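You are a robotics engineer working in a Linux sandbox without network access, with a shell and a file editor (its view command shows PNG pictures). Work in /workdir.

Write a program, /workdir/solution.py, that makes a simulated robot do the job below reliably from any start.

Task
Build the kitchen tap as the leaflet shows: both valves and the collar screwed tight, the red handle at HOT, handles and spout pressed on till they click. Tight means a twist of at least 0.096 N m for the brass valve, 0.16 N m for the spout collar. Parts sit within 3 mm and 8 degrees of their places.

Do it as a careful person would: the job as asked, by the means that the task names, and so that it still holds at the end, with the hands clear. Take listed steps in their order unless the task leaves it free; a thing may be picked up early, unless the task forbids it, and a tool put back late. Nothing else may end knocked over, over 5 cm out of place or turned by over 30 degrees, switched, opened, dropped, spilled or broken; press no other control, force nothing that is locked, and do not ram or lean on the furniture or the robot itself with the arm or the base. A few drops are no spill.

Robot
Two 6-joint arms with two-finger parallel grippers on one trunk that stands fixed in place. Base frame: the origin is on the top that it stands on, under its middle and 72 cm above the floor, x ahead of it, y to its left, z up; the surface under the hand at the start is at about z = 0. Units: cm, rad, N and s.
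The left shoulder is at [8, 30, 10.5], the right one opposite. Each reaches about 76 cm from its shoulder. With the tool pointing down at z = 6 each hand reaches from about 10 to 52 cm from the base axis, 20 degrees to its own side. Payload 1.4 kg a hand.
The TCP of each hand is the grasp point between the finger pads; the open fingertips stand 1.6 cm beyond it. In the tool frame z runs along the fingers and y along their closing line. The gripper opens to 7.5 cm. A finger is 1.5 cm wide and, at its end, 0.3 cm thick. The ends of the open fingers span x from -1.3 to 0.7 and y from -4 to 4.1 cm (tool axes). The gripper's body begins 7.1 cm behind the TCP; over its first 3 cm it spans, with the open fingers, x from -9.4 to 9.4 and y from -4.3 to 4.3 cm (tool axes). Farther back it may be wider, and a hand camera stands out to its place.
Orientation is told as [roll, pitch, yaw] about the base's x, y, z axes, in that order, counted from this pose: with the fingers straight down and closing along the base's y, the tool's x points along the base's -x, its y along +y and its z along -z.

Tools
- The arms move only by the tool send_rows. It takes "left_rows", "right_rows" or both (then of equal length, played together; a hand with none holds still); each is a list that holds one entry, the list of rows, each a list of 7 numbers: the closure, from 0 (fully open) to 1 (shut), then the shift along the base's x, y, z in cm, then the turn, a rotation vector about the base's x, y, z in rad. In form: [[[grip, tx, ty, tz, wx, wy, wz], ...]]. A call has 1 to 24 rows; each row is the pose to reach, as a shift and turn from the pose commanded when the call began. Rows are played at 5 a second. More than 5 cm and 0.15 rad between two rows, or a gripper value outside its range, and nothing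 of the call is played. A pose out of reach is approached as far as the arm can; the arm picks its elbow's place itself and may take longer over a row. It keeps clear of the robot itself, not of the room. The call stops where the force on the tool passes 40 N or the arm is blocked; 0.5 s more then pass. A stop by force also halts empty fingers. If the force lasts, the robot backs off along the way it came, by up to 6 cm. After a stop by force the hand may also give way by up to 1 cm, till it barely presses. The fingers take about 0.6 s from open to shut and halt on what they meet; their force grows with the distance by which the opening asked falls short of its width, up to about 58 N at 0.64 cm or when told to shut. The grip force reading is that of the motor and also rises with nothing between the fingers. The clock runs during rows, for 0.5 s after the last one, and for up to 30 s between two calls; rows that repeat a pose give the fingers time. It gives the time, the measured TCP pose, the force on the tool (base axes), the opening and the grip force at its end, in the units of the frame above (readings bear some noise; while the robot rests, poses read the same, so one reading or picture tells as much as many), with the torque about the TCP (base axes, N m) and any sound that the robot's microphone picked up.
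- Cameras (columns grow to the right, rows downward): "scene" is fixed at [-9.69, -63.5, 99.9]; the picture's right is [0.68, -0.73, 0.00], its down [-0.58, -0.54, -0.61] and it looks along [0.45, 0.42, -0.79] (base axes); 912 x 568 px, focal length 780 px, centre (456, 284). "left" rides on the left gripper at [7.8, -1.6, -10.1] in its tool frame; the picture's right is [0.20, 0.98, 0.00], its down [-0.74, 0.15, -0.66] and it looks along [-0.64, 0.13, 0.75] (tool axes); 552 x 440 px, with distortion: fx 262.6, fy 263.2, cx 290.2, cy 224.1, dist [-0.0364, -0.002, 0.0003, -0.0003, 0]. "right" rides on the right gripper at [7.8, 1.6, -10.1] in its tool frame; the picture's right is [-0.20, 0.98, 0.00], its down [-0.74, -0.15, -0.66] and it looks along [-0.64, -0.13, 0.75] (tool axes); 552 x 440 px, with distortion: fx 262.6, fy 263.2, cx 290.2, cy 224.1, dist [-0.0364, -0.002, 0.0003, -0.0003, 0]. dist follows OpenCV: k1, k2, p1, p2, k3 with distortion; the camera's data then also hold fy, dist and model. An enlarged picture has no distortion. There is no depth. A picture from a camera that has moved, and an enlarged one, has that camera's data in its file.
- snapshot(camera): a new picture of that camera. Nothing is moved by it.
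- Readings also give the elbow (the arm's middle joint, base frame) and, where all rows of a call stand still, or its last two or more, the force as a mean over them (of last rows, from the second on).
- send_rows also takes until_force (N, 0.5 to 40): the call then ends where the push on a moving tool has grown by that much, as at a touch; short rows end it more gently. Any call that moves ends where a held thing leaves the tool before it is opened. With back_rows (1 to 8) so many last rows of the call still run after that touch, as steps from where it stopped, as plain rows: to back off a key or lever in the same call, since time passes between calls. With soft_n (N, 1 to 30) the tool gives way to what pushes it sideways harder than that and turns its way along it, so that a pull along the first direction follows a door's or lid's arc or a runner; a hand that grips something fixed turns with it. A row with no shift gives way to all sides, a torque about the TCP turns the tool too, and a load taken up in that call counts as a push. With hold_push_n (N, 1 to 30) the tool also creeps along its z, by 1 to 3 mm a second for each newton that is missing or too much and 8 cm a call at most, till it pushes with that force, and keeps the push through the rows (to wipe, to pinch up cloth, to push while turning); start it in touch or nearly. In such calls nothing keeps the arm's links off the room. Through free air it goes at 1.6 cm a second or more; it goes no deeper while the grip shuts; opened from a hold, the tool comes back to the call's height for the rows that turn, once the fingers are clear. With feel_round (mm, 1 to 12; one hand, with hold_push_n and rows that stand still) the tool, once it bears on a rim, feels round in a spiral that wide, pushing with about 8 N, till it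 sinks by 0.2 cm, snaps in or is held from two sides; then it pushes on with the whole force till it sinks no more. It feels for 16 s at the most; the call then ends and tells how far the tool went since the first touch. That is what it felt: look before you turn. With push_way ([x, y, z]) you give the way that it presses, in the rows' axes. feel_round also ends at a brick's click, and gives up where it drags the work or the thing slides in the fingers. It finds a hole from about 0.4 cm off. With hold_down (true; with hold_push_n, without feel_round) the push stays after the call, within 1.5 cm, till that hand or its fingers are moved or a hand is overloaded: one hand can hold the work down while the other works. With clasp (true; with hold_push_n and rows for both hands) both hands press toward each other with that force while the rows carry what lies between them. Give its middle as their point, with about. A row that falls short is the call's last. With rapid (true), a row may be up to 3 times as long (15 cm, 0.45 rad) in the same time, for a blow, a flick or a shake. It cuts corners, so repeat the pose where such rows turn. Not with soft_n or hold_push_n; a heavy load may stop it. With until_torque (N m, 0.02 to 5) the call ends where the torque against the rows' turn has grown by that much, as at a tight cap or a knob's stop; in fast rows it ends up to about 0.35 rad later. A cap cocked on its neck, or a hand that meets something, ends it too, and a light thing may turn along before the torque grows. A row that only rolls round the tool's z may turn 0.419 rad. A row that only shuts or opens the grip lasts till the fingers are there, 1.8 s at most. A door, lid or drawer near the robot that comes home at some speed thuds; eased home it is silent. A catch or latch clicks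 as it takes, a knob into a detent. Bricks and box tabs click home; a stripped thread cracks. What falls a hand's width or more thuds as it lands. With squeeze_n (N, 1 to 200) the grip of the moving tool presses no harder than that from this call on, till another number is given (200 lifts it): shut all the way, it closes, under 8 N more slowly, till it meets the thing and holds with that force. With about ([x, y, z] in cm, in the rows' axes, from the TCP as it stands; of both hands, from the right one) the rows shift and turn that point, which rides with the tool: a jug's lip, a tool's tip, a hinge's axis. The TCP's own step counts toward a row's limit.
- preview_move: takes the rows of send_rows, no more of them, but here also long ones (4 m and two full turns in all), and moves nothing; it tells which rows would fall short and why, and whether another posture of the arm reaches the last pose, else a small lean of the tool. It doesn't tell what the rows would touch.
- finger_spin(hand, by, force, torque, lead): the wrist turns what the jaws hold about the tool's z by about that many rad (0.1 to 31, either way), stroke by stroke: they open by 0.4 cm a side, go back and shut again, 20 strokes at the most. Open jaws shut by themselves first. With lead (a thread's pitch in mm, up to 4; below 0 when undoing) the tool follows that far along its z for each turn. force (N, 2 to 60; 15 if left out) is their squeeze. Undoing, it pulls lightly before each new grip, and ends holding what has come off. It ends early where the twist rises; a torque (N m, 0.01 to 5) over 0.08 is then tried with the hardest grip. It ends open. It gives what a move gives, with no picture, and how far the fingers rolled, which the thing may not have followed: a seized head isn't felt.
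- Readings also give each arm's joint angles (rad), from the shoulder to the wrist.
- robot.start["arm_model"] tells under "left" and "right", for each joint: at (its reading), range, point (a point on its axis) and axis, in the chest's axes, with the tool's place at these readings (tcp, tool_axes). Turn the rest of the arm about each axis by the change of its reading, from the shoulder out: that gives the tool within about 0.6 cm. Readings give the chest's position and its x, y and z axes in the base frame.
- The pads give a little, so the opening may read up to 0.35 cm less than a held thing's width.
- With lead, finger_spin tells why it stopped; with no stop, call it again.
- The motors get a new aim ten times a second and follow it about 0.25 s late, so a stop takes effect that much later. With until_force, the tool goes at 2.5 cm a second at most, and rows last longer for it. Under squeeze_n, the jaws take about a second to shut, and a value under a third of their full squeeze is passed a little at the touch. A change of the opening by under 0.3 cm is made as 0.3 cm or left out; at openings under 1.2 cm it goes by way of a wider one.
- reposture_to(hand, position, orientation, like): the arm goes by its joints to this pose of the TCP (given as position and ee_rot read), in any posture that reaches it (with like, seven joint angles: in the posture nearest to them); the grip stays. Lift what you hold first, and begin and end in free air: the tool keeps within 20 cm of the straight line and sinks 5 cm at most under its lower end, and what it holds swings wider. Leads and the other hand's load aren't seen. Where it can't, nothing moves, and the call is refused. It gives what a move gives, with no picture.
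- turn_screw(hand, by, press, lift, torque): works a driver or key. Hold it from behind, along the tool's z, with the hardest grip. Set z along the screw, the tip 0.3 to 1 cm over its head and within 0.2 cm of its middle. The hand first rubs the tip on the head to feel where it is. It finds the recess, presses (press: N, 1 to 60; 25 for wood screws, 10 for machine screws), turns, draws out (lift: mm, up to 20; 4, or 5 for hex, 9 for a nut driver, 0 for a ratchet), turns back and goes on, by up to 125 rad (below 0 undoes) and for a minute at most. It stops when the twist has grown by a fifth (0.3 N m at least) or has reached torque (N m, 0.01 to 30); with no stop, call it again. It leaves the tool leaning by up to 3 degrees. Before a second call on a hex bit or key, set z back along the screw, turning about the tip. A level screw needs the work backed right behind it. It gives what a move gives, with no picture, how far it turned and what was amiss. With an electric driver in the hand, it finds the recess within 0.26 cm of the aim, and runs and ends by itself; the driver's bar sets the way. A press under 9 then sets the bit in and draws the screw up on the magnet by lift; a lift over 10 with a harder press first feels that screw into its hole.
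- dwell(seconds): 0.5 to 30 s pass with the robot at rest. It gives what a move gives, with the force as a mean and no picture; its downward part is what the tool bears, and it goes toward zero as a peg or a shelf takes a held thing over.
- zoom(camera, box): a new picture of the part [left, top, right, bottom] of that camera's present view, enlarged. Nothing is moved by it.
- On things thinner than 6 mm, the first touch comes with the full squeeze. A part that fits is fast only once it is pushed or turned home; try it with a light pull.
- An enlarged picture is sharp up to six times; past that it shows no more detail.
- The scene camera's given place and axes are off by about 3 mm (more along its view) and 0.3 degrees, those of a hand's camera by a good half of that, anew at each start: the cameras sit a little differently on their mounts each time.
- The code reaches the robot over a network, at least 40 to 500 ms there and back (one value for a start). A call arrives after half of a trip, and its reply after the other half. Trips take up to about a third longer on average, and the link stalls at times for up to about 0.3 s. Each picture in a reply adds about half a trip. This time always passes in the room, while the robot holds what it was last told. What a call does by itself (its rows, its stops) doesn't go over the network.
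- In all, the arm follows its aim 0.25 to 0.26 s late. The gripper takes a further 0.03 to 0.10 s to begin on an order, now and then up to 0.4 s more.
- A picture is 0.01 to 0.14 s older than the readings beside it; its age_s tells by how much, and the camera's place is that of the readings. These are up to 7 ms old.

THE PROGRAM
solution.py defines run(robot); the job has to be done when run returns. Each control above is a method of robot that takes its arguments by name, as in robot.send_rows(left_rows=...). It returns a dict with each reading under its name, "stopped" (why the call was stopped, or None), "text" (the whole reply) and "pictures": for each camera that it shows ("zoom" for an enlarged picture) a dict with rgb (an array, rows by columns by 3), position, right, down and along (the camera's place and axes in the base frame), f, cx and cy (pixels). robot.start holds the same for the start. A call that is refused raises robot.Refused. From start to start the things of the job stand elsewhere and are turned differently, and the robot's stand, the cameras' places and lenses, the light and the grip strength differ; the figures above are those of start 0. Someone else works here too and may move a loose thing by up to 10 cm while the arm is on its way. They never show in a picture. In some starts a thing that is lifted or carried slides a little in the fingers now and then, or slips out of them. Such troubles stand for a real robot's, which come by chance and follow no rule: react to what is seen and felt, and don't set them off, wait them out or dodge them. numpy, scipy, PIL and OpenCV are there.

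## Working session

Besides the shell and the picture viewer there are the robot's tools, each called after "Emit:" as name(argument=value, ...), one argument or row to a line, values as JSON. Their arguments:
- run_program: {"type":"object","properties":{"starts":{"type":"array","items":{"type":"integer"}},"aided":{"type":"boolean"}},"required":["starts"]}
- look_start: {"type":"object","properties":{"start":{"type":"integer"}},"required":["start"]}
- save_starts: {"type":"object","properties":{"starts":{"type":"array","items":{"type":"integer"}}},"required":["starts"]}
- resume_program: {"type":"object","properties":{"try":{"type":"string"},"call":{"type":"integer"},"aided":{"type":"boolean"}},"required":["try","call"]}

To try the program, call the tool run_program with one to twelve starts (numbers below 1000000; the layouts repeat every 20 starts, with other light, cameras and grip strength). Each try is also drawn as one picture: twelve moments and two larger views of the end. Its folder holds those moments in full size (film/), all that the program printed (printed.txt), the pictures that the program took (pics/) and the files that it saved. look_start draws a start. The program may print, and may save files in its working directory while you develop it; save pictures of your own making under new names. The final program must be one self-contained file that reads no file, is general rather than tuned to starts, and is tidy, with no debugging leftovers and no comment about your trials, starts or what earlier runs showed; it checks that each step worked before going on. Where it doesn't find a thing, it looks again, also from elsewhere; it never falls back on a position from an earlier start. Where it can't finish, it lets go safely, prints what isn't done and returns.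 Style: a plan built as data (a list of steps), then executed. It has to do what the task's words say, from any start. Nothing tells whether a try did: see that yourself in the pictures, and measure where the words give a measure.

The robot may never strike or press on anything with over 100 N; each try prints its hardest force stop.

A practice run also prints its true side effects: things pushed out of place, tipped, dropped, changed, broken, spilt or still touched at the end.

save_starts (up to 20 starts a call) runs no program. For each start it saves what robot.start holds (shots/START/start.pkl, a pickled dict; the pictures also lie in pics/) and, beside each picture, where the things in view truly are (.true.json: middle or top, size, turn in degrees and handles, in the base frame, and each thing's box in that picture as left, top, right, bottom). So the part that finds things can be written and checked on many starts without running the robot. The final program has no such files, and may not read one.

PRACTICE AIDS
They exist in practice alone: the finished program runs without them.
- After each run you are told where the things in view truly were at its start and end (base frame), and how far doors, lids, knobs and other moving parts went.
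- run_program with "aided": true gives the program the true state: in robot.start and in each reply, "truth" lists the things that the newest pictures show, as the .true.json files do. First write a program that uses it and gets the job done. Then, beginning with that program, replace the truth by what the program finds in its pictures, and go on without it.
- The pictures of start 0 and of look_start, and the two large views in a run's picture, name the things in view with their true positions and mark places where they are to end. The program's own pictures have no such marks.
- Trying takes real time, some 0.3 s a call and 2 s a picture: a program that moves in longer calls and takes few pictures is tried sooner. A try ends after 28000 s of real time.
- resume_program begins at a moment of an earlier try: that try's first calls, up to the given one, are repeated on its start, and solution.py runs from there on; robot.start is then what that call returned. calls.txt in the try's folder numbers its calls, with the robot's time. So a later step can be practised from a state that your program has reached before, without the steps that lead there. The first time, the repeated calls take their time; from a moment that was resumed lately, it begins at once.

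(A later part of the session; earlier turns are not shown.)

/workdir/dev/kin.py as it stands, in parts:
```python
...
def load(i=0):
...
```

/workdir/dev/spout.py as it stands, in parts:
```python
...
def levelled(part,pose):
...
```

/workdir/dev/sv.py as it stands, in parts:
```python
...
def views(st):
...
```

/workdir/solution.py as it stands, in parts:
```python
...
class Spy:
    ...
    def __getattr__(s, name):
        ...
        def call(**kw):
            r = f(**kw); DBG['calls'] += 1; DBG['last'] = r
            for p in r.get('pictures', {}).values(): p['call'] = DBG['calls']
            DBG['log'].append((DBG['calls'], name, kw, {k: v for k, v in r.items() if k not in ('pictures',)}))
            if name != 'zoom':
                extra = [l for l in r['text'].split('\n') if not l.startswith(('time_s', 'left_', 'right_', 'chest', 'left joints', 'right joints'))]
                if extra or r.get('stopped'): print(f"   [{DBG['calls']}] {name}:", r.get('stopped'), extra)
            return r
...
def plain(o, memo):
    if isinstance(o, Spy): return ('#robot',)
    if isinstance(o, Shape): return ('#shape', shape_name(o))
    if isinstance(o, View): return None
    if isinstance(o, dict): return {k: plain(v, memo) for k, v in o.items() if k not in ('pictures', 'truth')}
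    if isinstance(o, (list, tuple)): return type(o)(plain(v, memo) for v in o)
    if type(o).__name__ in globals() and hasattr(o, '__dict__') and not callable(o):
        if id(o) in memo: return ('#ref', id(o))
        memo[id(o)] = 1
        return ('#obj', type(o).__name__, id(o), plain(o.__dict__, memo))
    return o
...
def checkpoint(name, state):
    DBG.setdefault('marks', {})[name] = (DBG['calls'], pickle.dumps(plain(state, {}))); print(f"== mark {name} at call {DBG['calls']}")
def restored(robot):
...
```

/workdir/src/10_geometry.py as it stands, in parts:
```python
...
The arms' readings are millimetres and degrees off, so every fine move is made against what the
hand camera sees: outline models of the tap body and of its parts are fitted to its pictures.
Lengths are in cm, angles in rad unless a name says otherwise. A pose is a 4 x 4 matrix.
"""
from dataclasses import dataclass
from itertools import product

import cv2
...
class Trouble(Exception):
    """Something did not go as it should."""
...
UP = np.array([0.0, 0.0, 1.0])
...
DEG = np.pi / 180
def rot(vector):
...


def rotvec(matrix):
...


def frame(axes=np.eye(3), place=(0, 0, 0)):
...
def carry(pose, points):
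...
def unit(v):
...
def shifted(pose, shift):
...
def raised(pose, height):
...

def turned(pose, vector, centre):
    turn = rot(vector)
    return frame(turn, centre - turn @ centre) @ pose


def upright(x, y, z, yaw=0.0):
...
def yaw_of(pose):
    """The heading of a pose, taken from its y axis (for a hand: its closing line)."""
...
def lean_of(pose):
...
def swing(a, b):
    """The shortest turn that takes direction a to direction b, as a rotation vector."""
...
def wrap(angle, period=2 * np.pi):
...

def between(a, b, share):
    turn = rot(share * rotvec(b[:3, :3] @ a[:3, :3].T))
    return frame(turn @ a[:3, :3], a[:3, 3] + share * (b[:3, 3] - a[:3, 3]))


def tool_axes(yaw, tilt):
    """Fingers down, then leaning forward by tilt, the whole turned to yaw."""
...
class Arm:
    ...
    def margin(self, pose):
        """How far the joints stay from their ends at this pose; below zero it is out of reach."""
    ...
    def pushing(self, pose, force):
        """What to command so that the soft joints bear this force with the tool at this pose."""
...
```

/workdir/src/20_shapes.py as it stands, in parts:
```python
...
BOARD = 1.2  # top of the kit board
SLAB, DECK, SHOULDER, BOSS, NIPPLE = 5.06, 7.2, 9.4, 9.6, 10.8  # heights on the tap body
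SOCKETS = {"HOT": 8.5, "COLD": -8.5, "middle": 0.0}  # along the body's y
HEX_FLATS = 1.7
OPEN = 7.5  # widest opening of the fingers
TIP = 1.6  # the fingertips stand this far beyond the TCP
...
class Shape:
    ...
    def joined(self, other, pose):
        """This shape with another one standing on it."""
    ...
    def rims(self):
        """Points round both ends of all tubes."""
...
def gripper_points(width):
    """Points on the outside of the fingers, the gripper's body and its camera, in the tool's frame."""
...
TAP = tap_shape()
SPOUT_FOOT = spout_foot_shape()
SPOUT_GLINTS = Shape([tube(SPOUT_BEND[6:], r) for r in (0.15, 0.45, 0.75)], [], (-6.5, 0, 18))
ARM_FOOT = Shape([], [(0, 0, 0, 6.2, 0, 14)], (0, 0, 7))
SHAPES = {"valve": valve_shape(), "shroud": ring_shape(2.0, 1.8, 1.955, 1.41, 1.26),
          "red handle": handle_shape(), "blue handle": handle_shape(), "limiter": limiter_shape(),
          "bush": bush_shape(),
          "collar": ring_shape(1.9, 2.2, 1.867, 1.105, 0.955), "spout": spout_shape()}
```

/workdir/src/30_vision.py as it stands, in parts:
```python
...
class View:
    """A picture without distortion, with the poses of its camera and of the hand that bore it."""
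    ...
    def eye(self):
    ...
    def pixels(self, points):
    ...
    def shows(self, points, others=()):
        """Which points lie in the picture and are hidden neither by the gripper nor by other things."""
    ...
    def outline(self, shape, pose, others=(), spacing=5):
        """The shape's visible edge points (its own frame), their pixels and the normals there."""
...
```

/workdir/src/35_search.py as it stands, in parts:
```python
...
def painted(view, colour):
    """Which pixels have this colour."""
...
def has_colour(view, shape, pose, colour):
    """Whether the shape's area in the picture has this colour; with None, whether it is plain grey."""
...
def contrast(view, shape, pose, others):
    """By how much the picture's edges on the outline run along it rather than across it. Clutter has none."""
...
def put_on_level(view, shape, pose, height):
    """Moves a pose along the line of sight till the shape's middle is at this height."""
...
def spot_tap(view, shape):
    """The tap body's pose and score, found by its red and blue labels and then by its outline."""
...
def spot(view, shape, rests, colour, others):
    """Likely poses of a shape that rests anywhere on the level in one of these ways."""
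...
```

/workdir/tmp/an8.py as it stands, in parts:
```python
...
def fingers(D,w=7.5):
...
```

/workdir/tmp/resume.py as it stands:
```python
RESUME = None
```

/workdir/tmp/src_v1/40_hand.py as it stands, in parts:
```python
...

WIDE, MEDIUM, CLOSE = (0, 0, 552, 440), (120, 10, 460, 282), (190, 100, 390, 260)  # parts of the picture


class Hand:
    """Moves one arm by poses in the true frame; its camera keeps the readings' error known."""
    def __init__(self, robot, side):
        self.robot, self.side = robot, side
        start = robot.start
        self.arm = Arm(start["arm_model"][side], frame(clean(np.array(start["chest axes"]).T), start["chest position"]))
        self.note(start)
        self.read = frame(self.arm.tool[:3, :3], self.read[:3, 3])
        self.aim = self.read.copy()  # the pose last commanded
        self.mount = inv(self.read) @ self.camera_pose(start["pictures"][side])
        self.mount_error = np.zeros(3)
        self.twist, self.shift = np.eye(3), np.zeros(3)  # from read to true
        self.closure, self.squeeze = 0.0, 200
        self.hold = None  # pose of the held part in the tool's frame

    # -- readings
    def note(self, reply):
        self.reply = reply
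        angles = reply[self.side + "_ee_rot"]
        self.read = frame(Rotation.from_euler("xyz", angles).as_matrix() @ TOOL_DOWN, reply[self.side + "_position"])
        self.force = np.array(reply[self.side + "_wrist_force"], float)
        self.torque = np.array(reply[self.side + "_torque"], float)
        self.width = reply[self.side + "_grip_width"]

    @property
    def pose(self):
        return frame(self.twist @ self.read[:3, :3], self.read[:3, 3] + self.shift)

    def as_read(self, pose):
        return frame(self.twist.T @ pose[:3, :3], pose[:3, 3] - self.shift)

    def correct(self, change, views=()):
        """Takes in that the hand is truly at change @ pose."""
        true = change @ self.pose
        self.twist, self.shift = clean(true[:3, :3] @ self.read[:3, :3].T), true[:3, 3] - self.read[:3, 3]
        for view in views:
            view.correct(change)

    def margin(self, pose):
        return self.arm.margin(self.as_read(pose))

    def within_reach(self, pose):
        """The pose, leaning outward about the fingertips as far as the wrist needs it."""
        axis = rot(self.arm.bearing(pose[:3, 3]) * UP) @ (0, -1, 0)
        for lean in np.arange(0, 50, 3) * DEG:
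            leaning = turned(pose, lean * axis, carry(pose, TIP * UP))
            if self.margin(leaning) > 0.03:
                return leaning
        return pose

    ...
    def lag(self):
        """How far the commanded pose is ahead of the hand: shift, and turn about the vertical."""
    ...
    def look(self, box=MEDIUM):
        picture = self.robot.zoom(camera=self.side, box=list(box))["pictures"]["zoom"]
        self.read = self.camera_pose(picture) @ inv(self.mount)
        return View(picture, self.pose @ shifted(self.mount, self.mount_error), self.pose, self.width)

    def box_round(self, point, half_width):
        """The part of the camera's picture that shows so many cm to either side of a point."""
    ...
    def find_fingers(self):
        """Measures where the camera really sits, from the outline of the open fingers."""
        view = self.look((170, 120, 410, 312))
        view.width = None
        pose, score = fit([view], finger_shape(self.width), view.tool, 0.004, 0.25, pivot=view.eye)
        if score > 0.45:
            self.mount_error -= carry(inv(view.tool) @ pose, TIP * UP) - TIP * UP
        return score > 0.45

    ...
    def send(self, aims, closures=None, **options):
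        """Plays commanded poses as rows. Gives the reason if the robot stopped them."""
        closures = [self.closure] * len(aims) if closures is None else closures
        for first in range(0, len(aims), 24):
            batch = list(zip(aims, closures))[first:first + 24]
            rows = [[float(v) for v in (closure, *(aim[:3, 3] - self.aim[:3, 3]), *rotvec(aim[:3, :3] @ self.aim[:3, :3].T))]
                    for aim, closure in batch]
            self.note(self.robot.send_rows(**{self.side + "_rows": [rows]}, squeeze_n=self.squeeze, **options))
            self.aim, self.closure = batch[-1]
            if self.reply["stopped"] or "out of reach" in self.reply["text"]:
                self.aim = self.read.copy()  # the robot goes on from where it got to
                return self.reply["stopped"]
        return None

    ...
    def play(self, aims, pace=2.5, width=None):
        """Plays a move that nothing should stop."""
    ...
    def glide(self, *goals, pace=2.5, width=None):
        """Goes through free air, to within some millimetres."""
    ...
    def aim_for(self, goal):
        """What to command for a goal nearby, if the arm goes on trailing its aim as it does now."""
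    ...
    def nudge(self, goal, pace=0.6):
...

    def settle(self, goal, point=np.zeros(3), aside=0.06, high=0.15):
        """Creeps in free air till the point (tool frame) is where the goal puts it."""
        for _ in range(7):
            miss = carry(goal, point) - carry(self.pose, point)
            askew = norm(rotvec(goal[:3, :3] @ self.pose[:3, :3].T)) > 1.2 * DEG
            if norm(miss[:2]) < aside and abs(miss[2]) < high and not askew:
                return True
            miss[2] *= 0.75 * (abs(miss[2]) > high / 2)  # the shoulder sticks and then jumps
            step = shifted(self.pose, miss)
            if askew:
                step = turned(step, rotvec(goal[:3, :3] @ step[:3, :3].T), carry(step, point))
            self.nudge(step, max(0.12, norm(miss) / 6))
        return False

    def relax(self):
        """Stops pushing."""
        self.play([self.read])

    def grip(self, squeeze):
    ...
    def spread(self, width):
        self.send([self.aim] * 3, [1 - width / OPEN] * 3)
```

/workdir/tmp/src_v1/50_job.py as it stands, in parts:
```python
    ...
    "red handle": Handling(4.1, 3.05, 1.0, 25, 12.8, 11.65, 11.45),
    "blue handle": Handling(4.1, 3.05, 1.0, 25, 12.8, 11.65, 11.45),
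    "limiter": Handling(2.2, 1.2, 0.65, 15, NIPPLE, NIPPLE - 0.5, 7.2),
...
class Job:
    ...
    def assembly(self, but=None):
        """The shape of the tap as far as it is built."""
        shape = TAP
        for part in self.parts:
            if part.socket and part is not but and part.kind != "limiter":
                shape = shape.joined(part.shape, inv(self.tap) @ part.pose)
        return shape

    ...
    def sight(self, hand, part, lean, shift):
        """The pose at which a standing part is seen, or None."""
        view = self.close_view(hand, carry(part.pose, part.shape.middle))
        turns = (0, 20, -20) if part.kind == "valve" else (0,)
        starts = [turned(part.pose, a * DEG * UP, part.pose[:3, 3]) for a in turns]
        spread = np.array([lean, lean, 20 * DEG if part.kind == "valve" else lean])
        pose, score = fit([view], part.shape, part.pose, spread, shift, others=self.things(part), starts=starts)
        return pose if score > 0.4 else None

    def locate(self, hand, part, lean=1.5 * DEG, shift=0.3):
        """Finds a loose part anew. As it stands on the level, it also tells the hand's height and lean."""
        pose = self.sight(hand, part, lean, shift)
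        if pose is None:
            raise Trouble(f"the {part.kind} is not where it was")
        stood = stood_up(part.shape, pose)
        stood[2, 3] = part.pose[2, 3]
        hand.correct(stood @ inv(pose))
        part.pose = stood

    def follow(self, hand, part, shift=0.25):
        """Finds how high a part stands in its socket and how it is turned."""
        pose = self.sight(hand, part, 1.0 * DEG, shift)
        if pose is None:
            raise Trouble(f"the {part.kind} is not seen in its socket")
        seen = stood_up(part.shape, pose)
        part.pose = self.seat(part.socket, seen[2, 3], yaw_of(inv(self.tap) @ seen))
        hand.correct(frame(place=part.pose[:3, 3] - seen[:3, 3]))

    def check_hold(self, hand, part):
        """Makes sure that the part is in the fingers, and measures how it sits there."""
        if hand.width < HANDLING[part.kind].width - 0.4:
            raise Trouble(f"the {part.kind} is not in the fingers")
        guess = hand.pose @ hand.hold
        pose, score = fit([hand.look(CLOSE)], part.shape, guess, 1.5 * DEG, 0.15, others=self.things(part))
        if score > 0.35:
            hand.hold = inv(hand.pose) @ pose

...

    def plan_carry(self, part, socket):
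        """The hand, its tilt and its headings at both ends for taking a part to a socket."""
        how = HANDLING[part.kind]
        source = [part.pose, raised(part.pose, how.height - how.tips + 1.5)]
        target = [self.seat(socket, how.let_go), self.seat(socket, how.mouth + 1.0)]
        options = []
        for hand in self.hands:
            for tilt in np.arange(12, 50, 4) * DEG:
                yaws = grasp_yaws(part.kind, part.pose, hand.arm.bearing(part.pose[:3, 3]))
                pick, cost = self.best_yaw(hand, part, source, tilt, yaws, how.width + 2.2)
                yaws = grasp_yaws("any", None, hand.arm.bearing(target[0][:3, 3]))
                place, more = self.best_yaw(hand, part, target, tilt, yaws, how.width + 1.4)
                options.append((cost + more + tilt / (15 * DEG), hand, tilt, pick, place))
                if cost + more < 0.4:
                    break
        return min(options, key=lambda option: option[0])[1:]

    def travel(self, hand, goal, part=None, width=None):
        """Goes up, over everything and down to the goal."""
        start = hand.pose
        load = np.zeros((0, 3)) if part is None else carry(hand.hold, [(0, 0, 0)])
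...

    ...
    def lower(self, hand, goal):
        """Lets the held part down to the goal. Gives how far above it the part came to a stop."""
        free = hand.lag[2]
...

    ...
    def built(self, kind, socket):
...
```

View /workdir/runs/020_start5/film.png

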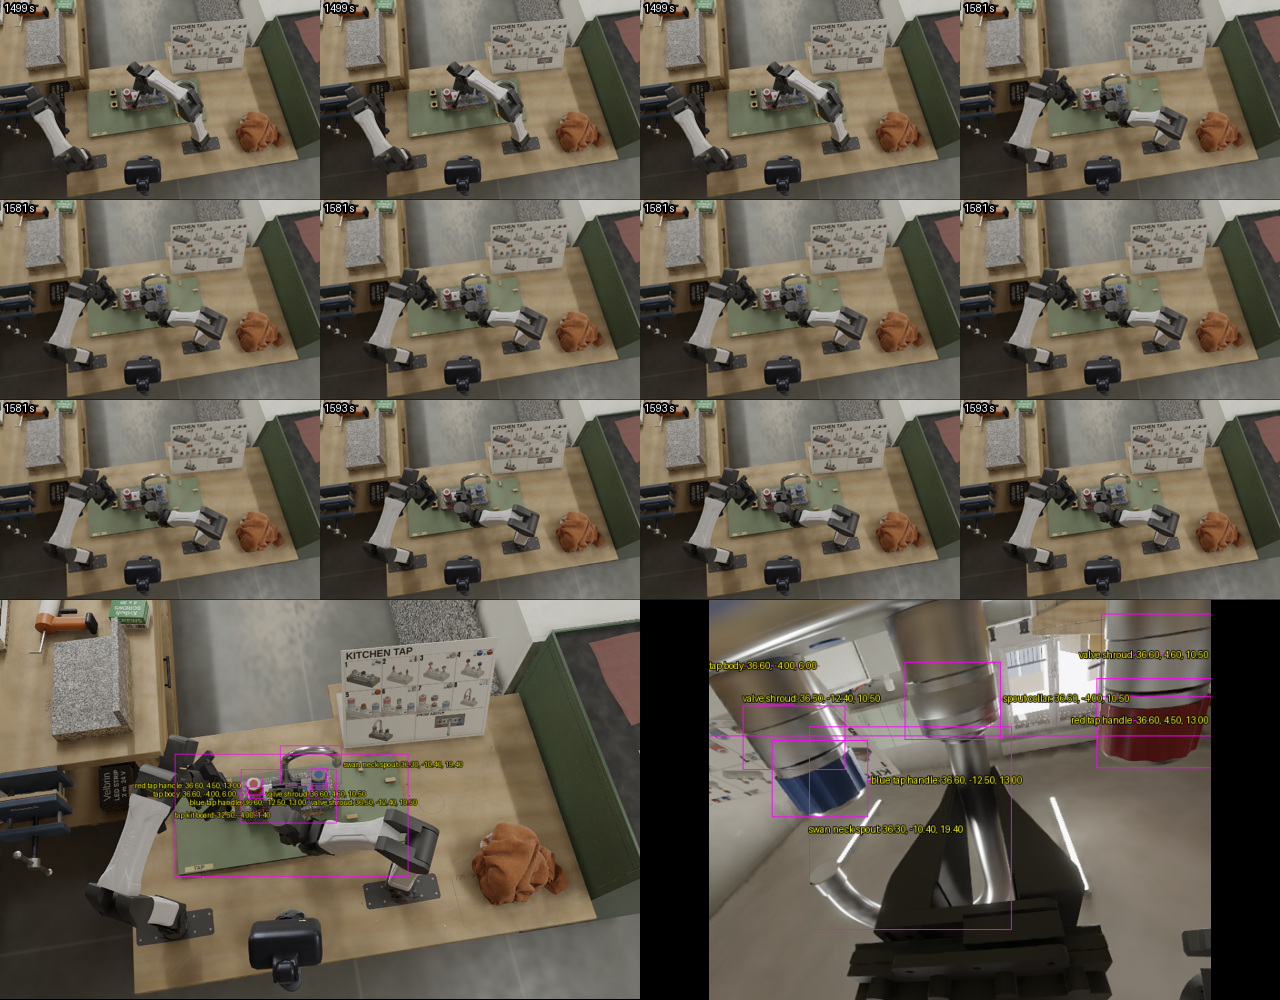

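```bash
cd /workdir && python3 -c "
import json
d=json.load(open('shots/0/pics/000_scene.true.json'))
print(json.dumps(d)[:3500])
"; cat tmp/t11.py | head -40
```

```text
{"time_s": 0.0, "things": [{"name": "valve shroud", "centre": [24.0, -26.8, 2.1], "size": [4.0, 4.0, 1.8], "yaw": -90.0, "tilt": 0, "foot_top_z": [1.2, 3.0], "box": [413, 420, 442, 452]}, {"name": "valve shroud", "centre": [27.5, -33.2, 2.1], "size": [4.0, 4.0, 1.8], "yaw": -90.0, "tilt": 0, "foot_top_z": [1.2, 3.0], "box": [465, 432, 495, 464]}, {"name": "flow limiter", "centre": [25.0, -13.0, 1.8], "size": [2.2, 2.2, 1.2], "yaw": -90.0, "tilt": 0, "foot_top_z": [1.2, 2.4], "box": [356, 365, 368, 382]}, {"name": "spout bush", "centre": [25.0, -5.5, 2.6], "size": [2.3, 2.3, 2.8], "yaw": -90.0, "tilt": 0, "foot_top_z": [1.2, 4.0], "box": [320, 330, 338, 353]}, {"name": "brass valve", "centre": [35.5, 13.0, 3.9], "size": [2.4, 2.4, 5.4], "yaw": -90.0, "tilt": 0, "foot_top_z": [1.2, 6.6], "box": [294, 221, 309, 243]}, {"name": "red tap handle", "centre": [42.5, 19.7, 2.7], "size": [4.1, 4.1, 3.0], "yaw": -90.0, "tilt": 0, "foot_top_z": [1.2, 4.3], "box": [295, 182, 321, 210]}, {"name": "brass valve", "centre": [42.8, 13.0, 3.9], "size": [2.4, 2.4, 5.4], "yaw": -90.0, "tilt": 0, "foot_top_z": [1.2, 6.6], "box": [328, 196, 342, 219]}, {"name": "blue tap handle", "centre": [38.3, 25.7, 2.7], "size": [4.1, 4.1, 3.0], "yaw": -90.0, "tilt": 0, "foot_top_z": [1.2, 4.3], "box": [254, 178, 280, 206]}, {"name": "spout collar", "centre": [25.0, 2.0, 2.3], "size": [3.8, 3.8, 2.2], "yaw": -90.0, "tilt": 0, "foot_top_z": [1.2, 3.4], "box": [283, 301, 311, 329]}, {"name": "swan neck spout", "centre": [33.2, -27.0, 3.4], "size": [2.4, 15.3, 21.5], "yaw": -125.0, "tilt": 90, "foot_top_z": [2.2, 4.6], "box": [470, 330, 542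, 419]}, {"name": "tap leaflet", "centre": [60.2, -45.4, 13.3], "size": [42.0, 19.3, 26.5], "yaw": -90.0, "tilt": 0, "foot_top_z": [0.0, 26.5], "box": [566, 142, 912, 492]}, {"name": "tap body", "centre": [36.5, -4.0, 6.0], "size": [25.0, 11.0, 9.6], "yaw": -90.0, "tilt": 0, "foot_top_z": [1.2, 10.8], "box": [297, 222, 438, 325]}, {"name": "tap kit board", "centre": [32.5, -4.0, 1.4], "size": [64.0, 26.5, 2.8], "yaw": -90.0, "tilt": 0, "foot_top_z": [0.0, 2.8], "box": [169, 170, 577, 510]}, {"name": "vice jaw", "centre": [41.4, 64.0, 9.3], "moves": "slides", "axis": [1.0, 0.0, 0.0], "now": -0.2, "shut_open": [-0.2, 5.5], "box": [133, 47, 182, 106]}, {"name": "worktop end piece", "centre": [72.0, 45.0, 19.4], "size": [30.0, 20.0, 10.8], "yaw": 0.0, "tilt": 0, "foot_top_z": [14.0, 24.8], "box": [275, 0, 414, 65]}, {"name": "vice handle", "centre": [29.3, 64.0, 5.7], "handles": [[26.7, 64.0, 10.5]], "moves": "turns", "axis": [1.0, 0.0, 0.0], "pivot": [30.0, 64.0, 5.7], "now": 0.0, "shut_open": [0.0, 4900.0], "box": [57, 73, 147, 86]}]}
import sys; sys.path.insert(0,'dev')
from show import *
S=pickle.load(open('shots/5/start.pkl','rb'))
chest=frame(clean(np.array(S["chest axes"]).T),S["chest position"]);arms={s:Arm(S['arm_model'][s],chest) for s in('left','right')}
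SP=frame(np.array([[0,0,1],[1,0,0],[0,1,0.]]),(22.45,-20.5,3.4));T=upright(36.5,-4,0)
A=TAP.joined(SHAPES['collar'],upright(0,0,9.4))
for y in (8.5,-8.5): A=A.joined(SHAPES['shroud'],upright(0,y,9.6)).joined(SHAPES['red handle'],upright(0,y,11.45))
def dense(w):
    P=[]
    for z in np.linspace(TIP,-4.6,25):
        th=np.interp(z,(-3.5,-1,TIP),(1.5,.65,.3));b=np.interp(z,(-4.6,-.5,TIP),(-10,-2.4,-.6))
        P+=[(x,s*(w/2+y),z) for x in np.linspace(b,.7,20) for y in (0,th) for s in(1,-1)]
    P+=[(x,y,z) for x in np.linspace(-9.4,9.4,19) for y in np.linspace(-4.3,4.3,9) for z in(-7.1,-10,-13)]
    P+=[(x,y,z) for x in (6,8,10.5) for y in (-2.5,0,2.5) for z in(-9,-11,-13)]
    return np.array(P)
ARC=np.array(SPOUT_BEND[4:]+[(-13,0,z) for z in (13.5,13,12.5,12)])
def arcgap(G,w): return norm(carry(G,dense(w))[:,None]-ARC[None],axis=2).min()-1
def grasp(g,heading,tilt):
    "tool pose in the spout's frame"
    ax=tool_axes(heading,tilt);return frame(ax,np.array([0,0,g])-(TIP-.9)*ax[:,2])
cam=np.array([7.8,1.6,-10.1]);CA=np.array([[-.2,.98,0],[-.74,-.15,-.66],[-.64,-.13,.75]])
def row(G,p): s=CA@(carry(inv(G),p)-cam);return 224+263*s[1]/s[2]
if __name__=='__main__':
  for g in (6.5,7.5):
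    for tilt in (60,68,75):
      for roll in (0,20,35):
        G=grasp(g,(-90+roll)*DEG,tilt*DEG);P=SP@G
        print(f'g{g} t{tilt} r{roll} arc {arcgap(G,3.4):.1f} {arcgap(G,2):.1f} pick m {arms["right"].margin(P):.2f} {arms["right"].margin(raised(P,8)):.2f} tap {A.gap(carry(inv(T)@P,dense(3.4))):.1f} board {carry(P,dense(3.4))[:,2].min()-1.2:.1f} rows foot {row(G,(0,0,0)):.0f} -2: {row(G,(0,0,-2)):.0f}',end=' | ')
        for h in (-10,5,20,35):
            Q=T@upright(0,0,8.9,(h+90-roll)*DEG)@G
            print(f'h{h} m {min(arms["right"].margin(Q),arms["right"].margin(raised(Q,5))):.2f} c {A.gap(carry(inv(T)@Q,dense(3.4))):.1f}',end='; ')
        print()
  for g in (5,7,9):
    for tilt in (45,60,75):
      print('left g',g,'tilt',tilt,end=': ')
      for h in (-60,-45,-30,-15,0):
        G=grasp(g,h*DEG,tilt*DEG);Q=T@upright(0,0,8.6)@G
        print(f'h{h} m {arms["left"].margin(Q):.2f} c {A.gap(carry(inv(T)@Q,dense(3.4))):.1f} arc {arcgap(G,3.4):.1f}',end='; ')
      print()
```

```bash
cd /workdir && cp -r src tmp/src_v2 && python3 - <<'P'
import re
p='src/10_geometry.py'; s=open(p).read()
s=s.replace('''from dataclasses import dataclass
from itertools import product
''','''from collections import Counter
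from dataclasses import dataclass
from itertools import product
''')
s=s.replace('''def turned(pose, vector, centre):''','''def backed(pose, distance):
    """A hand's pose drawn back along its fingers."""
    return shifted(pose, -distance * pose[:3, 2])


def turned(pose, vector, centre):''')
s=s.replace('''def between(a, b, share):''','''def levelled(pose, rest, pivot):
    """The pose, put with the same side up as rest and with the pivot (own frame) at the same height."""
    point = carry(pose, pivot)
    return raised(turned(pose, swing(pose[:3, :3] @ rest[2, :3], UP), point), carry(rest, pivot)[2] - point[2])


def between(a, b, share):''')
open(p,'w').write(s)

p='src/40_hand.py'; s=open(p).read()
s=s.replace('''WIDE, MEDIUM, CLOSE = (0, 0, 552, 440), (120, 10, 460, 282), (190, 100, 390, 260)  # parts of the picture
''','''WIDE, MEDIUM, CLOSE = (0, 0, 552, 440), (120, 10, 460, 282), (190, 100, 390, 260)  # parts of the picture
TILES = [(left, 0, left + 340, 272) for left in (0, 106, 212)]
FINGERTIPS = TIP * UP
''')
s=s.replace('''        self.note(start)
''','''        self.clicked = False
        self.note(start)
''')
s=s.replace('''        self.hold = None  # pose of the held part in the tool's frame
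''','''        self.part, self.hold = None, None  # the held part, and its pose in the tool's frame
        self.error_at_source = None  # twist and shift where that part was taken
''')
s=s.replace('''        self.reply = reply
        angles''','''        self.clicked |= "snap" in reply["text"]
        angles''')
s=s.replace('''        self.torque = np.array(reply[self.side + "_torque"], float)
''','')
s=s.replace('''    def as_read(self, pose):''','''    @property
    def load(self):
        """The pose of the held part."""
        return self.pose @ self.hold

    @property
    def holding(self):
        return self.part is not None and self.width > self.part.how.width - 0.5

    def as_read(self, pose):''')
s=s.replace("carry(pose, TIP * UP))","carry(pose, FINGERTIPS))").replace("carry(inv(view.tool) @ pose, TIP * UP) - TIP * UP","carry(inv(view.tool) @ pose, FINGERTIPS) - FINGERTIPS")
s=s.replace('''        picture = self.robot.zoom(camera=self.side, box=list(box))["pictures"]["zoom"]
''','''        reply = self.robot.zoom(camera=self.side, box=list(box))
        self.clicked |= "snap" in reply["text"]
        picture = reply["pictures"]["zoom"]
''')
s=s.replace('''            self.note(self.robot.send_rows(**{self.side + "_rows": [rows]}, squeeze_n=self.squeeze, **options))
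            self.aim, self.closure = batch[-1]
            if self.reply["stopped"] or "out of reach" in self.reply["text"]:
                self.aim = self.read.copy()  # the robot goes on from where it got to
                return self.reply["stopped"]
''','''            reply = self.robot.send_rows(**{self.side + "_rows": [rows]}, squeeze_n=self.squeeze, **options)
            self.note(reply)
            self.aim, self.closure = batch[-1]
            if reply["stopped"] or "out of reach" in reply["text"]:
                self.aim = self.read.copy()  # the robot goes on from where it got to
                return reply["stopped"]
''')
s=s.replace('''    def relax(self):''','''    def push(self, pose, force):
        """Bears down with about this force, the tool being held up at this pose."""
        self.play([self.arm.pushing(self.as_read(pose), -force * UP)], 0.25)

    def relax(self):''')
s=s.replace('''    def settle(self, goal, point=np.zeros(3), aside=0.06, high=0.15):''','''    def settle(self, goal, point, aside, high):''')
s=s.replace('''                return True
            miss[2]''','''                break
            miss[2]''').replace('''norm(miss) / 6))
        return False
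''','''norm(miss) / 6))
''')
s=s.replace('''[1 - width / OPEN] * 3)''','''[max(0.0, 1 - width / OPEN)] * 3)''')
open(p,'w').write(s)
P
cat > src/50_bench.py <<'P'


# ---------------------------------------------------------------- the parts

@dataclass(frozen=True)
class Handling:
    """What a kind of part looks like, how it is held, and the heights of its foot on the tap."""
    colour: str  # None for bare metal and white
    period: float  # it looks the same after this turn
    width: float  # between the fingers
    height: float
    depth: float  # the fingertips reach this far past its top
    squeeze: float
    mouth: float  # here it meets the first thing on its way down
    let_go: float  # here it comes to rest
    home: float  # here it ends

    @property
    def slack(self):
        """If it stops this far short of its rest, it has still entered its socket."""
        return float(np.clip(0.3 * (self.mouth - self.let_go), 0.25, 0.5))


ROUND = 1 * DEG
HANDLING = {
    "valve": Handling("brass", 60 * DEG, HEX_FLATS, 5.4, 2.75, 25, BOSS, 8.15, 7.4),
    "shroud": Handling(None, ROUND, 4.0, 1.8, 1.2, 20, 12.8, BOSS, BOSS),
    "red handle": Handling("red", ROUND, 4.1, 3.05, 2.05, 25, 12.8, 11.65, 11.45),
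    "blue handle": Handling("blue", ROUND, 4.1, 3.05, 2.05, 25, 12.8, 11.65, 11.45),
    "limiter": Handling("orange", ROUND, 2.2, 1.2, 0.55, 15, NIPPLE, NIPPLE - 0.5, DECK),
    "bush": Handling(None, ROUND, 2.3, 2.8, 1.1, 15, NIPPLE, NIPPLE - 0.4, 8.4),
    "collar": Handling(None, ROUND, 3.8, 2.2, 1.4, 25, 11.2, 9.95, SHOULDER),
    "spout": Handling("brass", 360 * DEG, 2.0, 21.5, 1.9, 200, 11.6, 9.25, 8.6),
}
SPOUT_LYING = frame([[0, 0, 1], [1, 0, 0], [0, 1, 0]], (0, 0, BOARD + 2.2))  # on its cradles


@dataclass(eq=False)
class Part:
    kind: str
    pose: np.ndarray  # where it stands, or stood before it was taken
    socket: str = None  # where it has been put
    done: bool = False

    @property
    def shape(self):
        return SHAPES[self.kind]

    @property
    def how(self):
        return HANDLING[self.kind]

    @property
    def middle(self):
        return carry(self.pose, self.shape.middle)


def ready_poses(kind):
    """The shape by which a kind of part is found, and the ways in which it may lie ready."""
    if kind == "spout":
        return SPOUT_FOOT, [upright(0, 0, 0, yaw * DEG) @ SPOUT_LYING for yaw in range(0, 360, 15)]
    return SHAPES[kind], [upright(0, 0, BOARD, yaw * DEG) for yaw in ((0, 20, 40) if kind == "valve" else (0,))]


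def fit_standing(views, part, lean, shift, others):
    """Fits a part that stands free near its known pose. Gives its pose, or None."""
    step, count = {"valve": (20 * DEG, 1), "spout": (4 * DEG, 2)}.get(part.kind, (lean, 0))
    starts = [turned(part.pose, k * step * UP, part.middle) for k in sorted(range(-count, count + 1), key=abs)]
    pose, score = fit(views, part.shape, part.pose, np.array([lean, lean, step]), shift, others=others, starts=starts)
    if score < 0.38 or contrast(views[0], part.shape, pose, others) < 0.08:
        return None
    twist = yaw_of(inv(part.pose) @ pose)
    return pose @ upright(0, 0, 0, wrap(twist, part.how.period) - twist)


# ---------------------------------------------------------------- knowing what stands where

# distance from the arm's foot, bearing towards the other arm (degrees), height, tilt (degrees)
LOOKOUTS = [(22, 45, 22, 24), (18, 10, 18, 5), (18, 60, 18, 5), (36, 28, 24, 22), (18, -45, 18, 5), (32, 0, 22, 18)]


class Bench:
    """Keeps track of the tap, the parts and the hands, and moves the hands among them."""

    def __init__(self, robot):
        self.hands = [Hand(robot, "left"), Hand(robot, "right")]
        self.tap = None
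        self.parts = []

    def other(self, hand):
        return self.hands[hand is self.hands[0]]

    def nearest_hand(self, point):
        return min(self.hands, key=lambda hand: norm(point[:2] - hand.arm.base))

    def seat(self, socket, height, yaw=0.0):
        return self.tap @ upright(0, SOCKETS[socket], height, yaw)

    def assembly(self):
        """The shape of the tap as far as it is built."""
        shape = TAP
        for part in self.parts:
            if part.done and part.kind != "limiter":
                shape = shape.joined(part.shape, inv(self.tap) @ part.pose)
        return shape

    def placed(self, parts):
        held = {hand.part: hand.load for hand in self.hands if hand.part}
        return [(part.shape, held.get(part, part.pose)) for part in parts]

    def things(self, but=None):
        """The shapes and poses of all that is known."""
        return [(TAP, self.tap)] * (self.tap is not None) + self.placed(p for p in self.parts if p is not but)

    # -- travelling

    def gap(self, points, but=None):
        """The least distance of the points from all that is known."""
        feet = [(ARM_FOOT, upright(*hand.arm.base, 0)) for hand in self.hands]
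        gaps = [shape.gap(carry(inv(at), points)) for shape, at in self.things(but) + feet]
        return min(*gaps, points[:, 2].min() - BOARD + 1.0)

    def clearance(self, pose, width, but=None):
        return self.gap(carry(pose, gripper_points(width)), but)

    def strain(self, hand, poses, width, part):
        """How ill these poses suit a hand: near the ends of its joints, or near things other than the part."""
        return (40 * max(0, 0.1 - min(map(hand.margin, poses))) +
                3 * max(0, 1.5 - min(self.clearance(pose, width, part) for pose in poses)))

    def travel(self, hand, goal, width=None):
        """Goes up, over everything and down to the goal."""
        points = gripper_points(max(hand.width, width or 0))
        if hand.part:
            points = np.vstack([points, carry(hand.hold, hand.part.shape.rims())])
        way = [between(hand.pose, goal, share) for share in np.linspace(0, 1, 9)]
        top = 0.0
        for pose in way[1:-1]:
            pose = raised(pose, max(0, top - pose[2, 3]))
            while pose[2, 3] < 36 and self.gap(carry(pose, points), hand.part) < 2.5:
                pose = raised(pose, 1.0)
            top = pose[2, 3]
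        hand.glide(*(hand.within_reach(raised(pose, max(0, top - pose[2, 3]))) for pose in way), pace=3.0)
        hand.glide(goal, pace=1.5, width=width)

    def park(self, hand):
        side = np.sign(hand.arm.base[1])
        goal = frame(tool_axes(side * 25 * DEG, 20 * DEG), (*hand.arm.base + (20, side * 9), 20))
        if norm(hand.pose[:3, 3] - goal[:3, 3]) > 4:
            self.travel(hand, goal, OPEN)

    def go_to_lookout(self, hand, distance, inward, height, tilt):
        """Takes the hand's camera to a place with a wide view, if there is room."""
        bearing = -np.sign(hand.arm.base[1]) * inward * DEG
        place = hand.arm.base + distance * np.array([np.cos(bearing), np.sin(bearing)])
        goal = hand.within_reach(frame(tool_axes(bearing, tilt * DEG), (*place, height)))
        room = self.clearance(goal, OPEN) > 2.5
        if room and norm(hand.pose[:3, 3] - goal[:3, 3]) > 3:
            self.travel(hand, goal, OPEN)
        return room

    # -- where the hands truly are

    def look(self, hand, box):
        view, other = hand.look(box), self.other(hand)
        view.strangers.append((other.pose, other.width))
        return view

    def anchor(self, hand, box, turn, shift):
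        """Finds out where the hand truly is, from the tap in its picture. Gives that view, or None."""
        view, shape = self.look(hand, box), self.assembly()
        others = self.placed(part for part in self.parts if not part.done)
        if len(view.outline(shape, self.tap, others)[0]) < 80:
            return None
        pose, score = fit([view], shape, self.tap, turn, shift, hand.pose[:3, 3], others)
        if score < 0.43:
            return None
        hand.correct(self.tap @ inv(pose), [view])
        return view

    def get_bearings(self, hand, box=MEDIUM, turn=2.5 * DEG, shift=0.5):
        """Like anchor, but it tries again with a wider look."""
        view = self.anchor(hand, box, turn, shift)
        if not view and self.anchor(hand, WIDE, 4 * DEG, 0.8):
            view = self.anchor(hand, box, 1.5 * DEG, 0.3)
        if not view:
            raise Trouble(f"the {hand.side} camera does not find the tap")
        return view

    def watch(self, watcher, point, distance=19):
        """Brings a free hand's camera to look at a point on the tap from the side."""
        toward = unit(np.r_[watcher.arm.base - point[:2], 0]) @ rot(np.sign(watcher.arm.base[1]) * 20 * DEG * UP)
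        axes = tool_axes(np.arctan2(-toward[1], -toward[0]), 34 * DEG)
        self.travel(watcher, watcher.within_reach(frame(axes, point + distance * toward + 12 * UP)), OPEN)
        self.get_bearings(watcher, watcher.box_round(point, 15.0), 3 * DEG)

    # -- finding the tap and the parts

    def find_tap(self):
        """Finds the tap, which from then on is the yardstick for both hands."""
        shape, tap = self.assembly(), None
        for place in LOOKOUTS:
            finders = []
            for hand in self.hands:
                if self.go_to_lookout(hand, *place):
                    pose, score = max((spot_tap(self.look(hand, box), shape) for box in TILES), key=lambda found: found[1])
                    if score > 0.5:
                        if tap is None:
                            tap = turned(pose, swing(pose[:3, 2], UP), hand.pose[:3, 3])
                            tap[2, 3] = 0.0
                        hand.correct(tap @ inv(pose))
                        finders.append(hand)
            if finders:
                break
        else:
            raise Trouble("the tap body is not found")
        if len(finders) == 2:  # the hands' places are read better than their headings
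            read, true = (np.array([getattr(hand, name)[:3, 3] for hand in finders]) * (1, 1, 0) for name in ("read", "pose"))
            change = turned(frame(place=(read - true).mean(0)), swing(true[0] - true[1], read[0] - read[1]), read.mean(0))
            tap = change @ tap
            for hand in finders:
                hand.correct(change)
        for part in self.parts:
            if part.socket:
                part.pose = tap @ inv(self.tap) @ part.pose
        self.tap = tap

    def search(self, kinds):
        """Looks round from one place after another till there is a part for each of these kinds."""
        for place, hand in product(LOOKOUTS, self.hands):
            if not Counter(kinds) - Counter(part.kind for part in self.parts):
                break
            if self.go_to_lookout(hand, *place):
                self.scan(hand)

    def scan(self, hand):
        """Takes in the loose parts that this hand's camera sees."""
        wide = self.anchor(hand, WIDE, 3 * DEG, 0.6) or self.look(hand, WIDE)
        others = self.things()
        hints = []
        for view in [self.look(hand, box) for box in TILES]:
            for kind, how in HANDLING.items():
                shape, rests = ready_poses(kind)
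                hints += [(kind, pose, carry(pose, shape.middle)) for pose in spot(view, shape, rests, how.colour, others)]
        known = [part.middle for part in self.parts] + [part.pose[:3, 3] for part in self.parts]
        for _, _, place in hints:
            if all(norm((place - point)[:2]) > 2.5 for point in known):
                known.append(place)
                guesses = [(kind, pose) for kind, pose, near in hints if norm((near - place)[:2]) <= 2.5]
                part = self.identify(self.look(hand, hand.box_round(place, 5.0)), wide, place, guesses, others)
                if part:
                    self.parts.append(part)

    def identify(self, view, wide, place, guesses, others):
        """The part that best explains a close view of a place, or None."""
        options = [(0.0, None)]
        for kind, how in HANDLING.items():
            shape, rests = ready_poses(kind)
            height = carry(rests[0], shape.middle)[2]
            starts = [pose for name, pose in guesses if name == kind]
            if kind != "spout":
                rests = [shifted(rest, place - carry(rest, shape.middle)) for rest in rests]
                starts += [put_on_level(view, shape, rest, height) for rest in rests]
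            if not starts or not has_colour(view, shape, starts[0], how.colour):
                continue
            pose, score = fit([view], shape, starts[0], np.array([2, 2, 20]) * DEG, 0.5, others=others, starts=starts)
            clear = contrast(view, shape, pose, others)
            if score > 0.4 and clear > 0.15:
                pose = put_on_level(view, shape, levelled(pose, pose if kind == "spout" else rests[0], shape.middle), height)
                pose = levelled(pose, rests[0], shape.middle)
                if kind == "spout":
                    pose = self.spout_from_foot(wide, pose, others)
                if pose is not None:
                    options.append(((score + clear - 0.5) * len(view.outline(shape, pose, others)[0]) ** 0.5, Part(kind, pose)))
        return max(options, key=lambda option: option[0])[1]

    @staticmethod
    def spout_from_foot(view, foot, others):
        """The pose of the lying spout, whose bend may run to either side of its foot, or None."""
        poses = [turned(foot @ upright(0, 0, 0, flip), yaw * DEG * UP, foot[:3, 3])
                 for flip in (0, np.pi) for yaw in range(-8, 9, 2)]
        glints, pose = max(((contrast(view, SPOUT_GLINTS, pose, others), pose) for pose in poses), key=lambda o: o[0])
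        return pose if glints > 0.15 else None

    # -- measuring a part

    def sight(self, hand, part, lean, shift):
        """The pose at which a standing part is seen, or None."""
        view = self.look(hand, hand.box_round(part.middle, part.shape.size))
        return fit_standing([view], part, lean, shift, self.things(part))

    def locate(self, hand, part, lean=1.5 * DEG, shift=0.3):
        """Finds a loose part anew. As it rests on the level, it also tells the hand's height and lean."""
        pose = self.sight(hand, part, lean, shift)
        if pose is None:
            raise Trouble(f"the {part.kind} is not where it was")
        part.pose = levelled(pose, part.pose, part.shape.middle)
        hand.correct(part.pose @ inv(pose))

    def follow(self, hand, part):
        """Finds how high a part stands in its socket and how it is turned. Gives its height over home."""
        pose = self.sight(hand, part, 1.0 * DEG, 0.25)
        if pose is None:
            raise Trouble(f"the {part.kind} is not seen in its socket")
        seen = carry(pose, part.shape.middle) - part.shape.middle
        part.pose = self.seat(part.socket, seen[2], yaw_of(inv(self.tap) @ pose))
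        hand.correct(frame(place=part.pose[:3, 3] - seen))
        return seen[2] - part.how.home

    def fit_hold(self, hand, views):
        """Measures how the part sits in the fingers, where it may have slid."""
        part = hand.part
        if not hand.holding:
            raise Trouble(f"the {part.kind} is not in the fingers")
        pivot, others = hand.pose[:3, 3], self.things(part)
        pose, score = fit(views, part.shape, hand.load, 1.5 * DEG, 0.2, pivot, others)
        starts = [turned(hand.load, a * DEG * hand.pose[:3, 1], pivot) for a in (0, -8, 8)]
        slid, better = fit(views, part.shape, hand.load, 6 * DEG, 0.5, pivot, others, starts)
        if better > score + 0.06:
            pose, score = slid, better
        if score < 0.3:
            raise Trouble(f"the {part.kind} sits amiss in the fingers")
        hand.hold = inv(hand.pose) @ pose

    def check_hold(self, hand):
        self.fit_hold(hand, [self.look(hand, WIDE if hand.part.kind == "spout" else CLOSE)])

    def cross_check(self, hand):
        """Measures the held part against the tap with both cameras; one alone misjudges its distance."""
        watcher, tall = self.other(hand), hand.part.kind == "spout"
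        own = self.get_bearings(hand, WIDE if tall else MEDIUM, 2 * DEG, 0.4)
        box = watcher.box_round(hand.load[:3, 3] + (6 if tall else -1) * UP, 20 if tall else 7.5)
        self.fit_hold(hand, [self.get_bearings(watcher, box, 0.3 * DEG, 0.2), own])
P
cat > src/60_job.py <<'P'


# ---------------------------------------------------------------- building

def grasp_on(part, yaw, tilt):
    """The hand's pose for holding a standing part from above, as near this heading as its flats allow."""
    yaw += wrap(yaw_of(part.pose) + 30 * DEG - yaw, part.how.period)
    axes = tool_axes(yaw, tilt)
    tips = rot(yaw * UP) @ (0.5 * np.sin(tilt), 0, part.how.height - part.how.depth + 0.7 * np.sin(tilt))
    return frame(axes, part.pose[:3, 3] + tips - TIP * axes[:, 2])


def spout_grasp(height, heading, tilt):
    """The hand's pose, in the spout's frame, for holding it by its stem from the side."""
    axes = tool_axes(heading * DEG, tilt * DEG)
    return frame(axes, height * UP - (TIP - 0.9) * axes[:, 2])


class Job(Bench):
    """The skills that the plan is made of."""

    # -- choosing a grasp

    def best_grasp(self, hand, part, lift, tilt, width):
        """The least strain with which the part can be held where it stands and higher up, and that grasp."""
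        bearing = hand.arm.bearing(part.pose[:3, 3])
        best = np.inf, None
        for aside in sorted(range(-75, 76, 15), key=abs):
            grasp = grasp_on(part, bearing + aside * DEG, tilt)
            cost = abs(wrap(yaw_of(grasp) - bearing)) / (90 * DEG)
            if cost < best[0]:
                cost += self.strain(hand, [grasp, raised(grasp, lift)], width, part)
                best = min(best, (cost, grasp), key=lambda option: option[0])
        return best

    def plan_carry(self, part, socket):
        """The hand, its grasp in the part's frame, and the part's turn at the socket."""
        how, options = part.how, []
        if part.kind == "spout":  # held across its bend, it can only go in swivelled to one side
            for hand, side in product(self.hands, (1, -1)):
                grasp, yaw = spout_grasp(6.7, -80 * side, 76), 65 * side * DEG
                poses = [part.pose @ grasp, self.seat(socket, how.let_go, yaw) @ grasp]
                options.append((self.strain(hand, poses, how.width + 1.4, part), hand, grasp, yaw))
        else:
            for hand in self.hands:
                for tilt in np.arange(12, 50, 4) * DEG:
                    cost, pick = self.best_grasp(hand, part, how.depth + 1.5, tilt, how.width + 2.2)
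                    there = Part(part.kind, self.seat(socket, how.let_go))
                    more, place = self.best_grasp(hand, there, how.mouth + 1 - how.let_go, tilt, how.width + 1.4)
                    grasp = inv(part.pose) @ pick
                    yaw = yaw_of(inv(self.tap) @ place @ inv(grasp))
                    options.append((cost + more + tilt / (15 * DEG), hand, grasp, yaw))
                    if cost + more < 0.4:
                        break
        return min(options, key=lambda option: option[0])[1:]

    # -- taking and putting

    def take(self, hand, part, grasp):
        how = part.how
        self.park(self.other(hand))
        self.travel(hand, backed(part.pose @ grasp, how.depth + 2.8), how.width + 2.2)
        self.locate(hand, part, 3 * DEG, 0.9)
        hand.settle(backed(part.pose @ grasp, how.depth + 0.9), FINGERTIPS, 0.25, 0.5)
        self.locate(hand, part)
        hand.nudge(backed(part.pose @ grasp, 0.7), 0.3)
        for _ in range(2):
            self.locate(hand, part)
            hand.settle(part.pose @ grasp, FINGERTIPS, 0.08, 0.1)
        hand.part, hand.hold, hand.error_at_source = part, inv(hand.pose) @ part.pose, (hand.twist, hand.shift)
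        hand.grip(how.squeeze)
        self.check_hold(hand)
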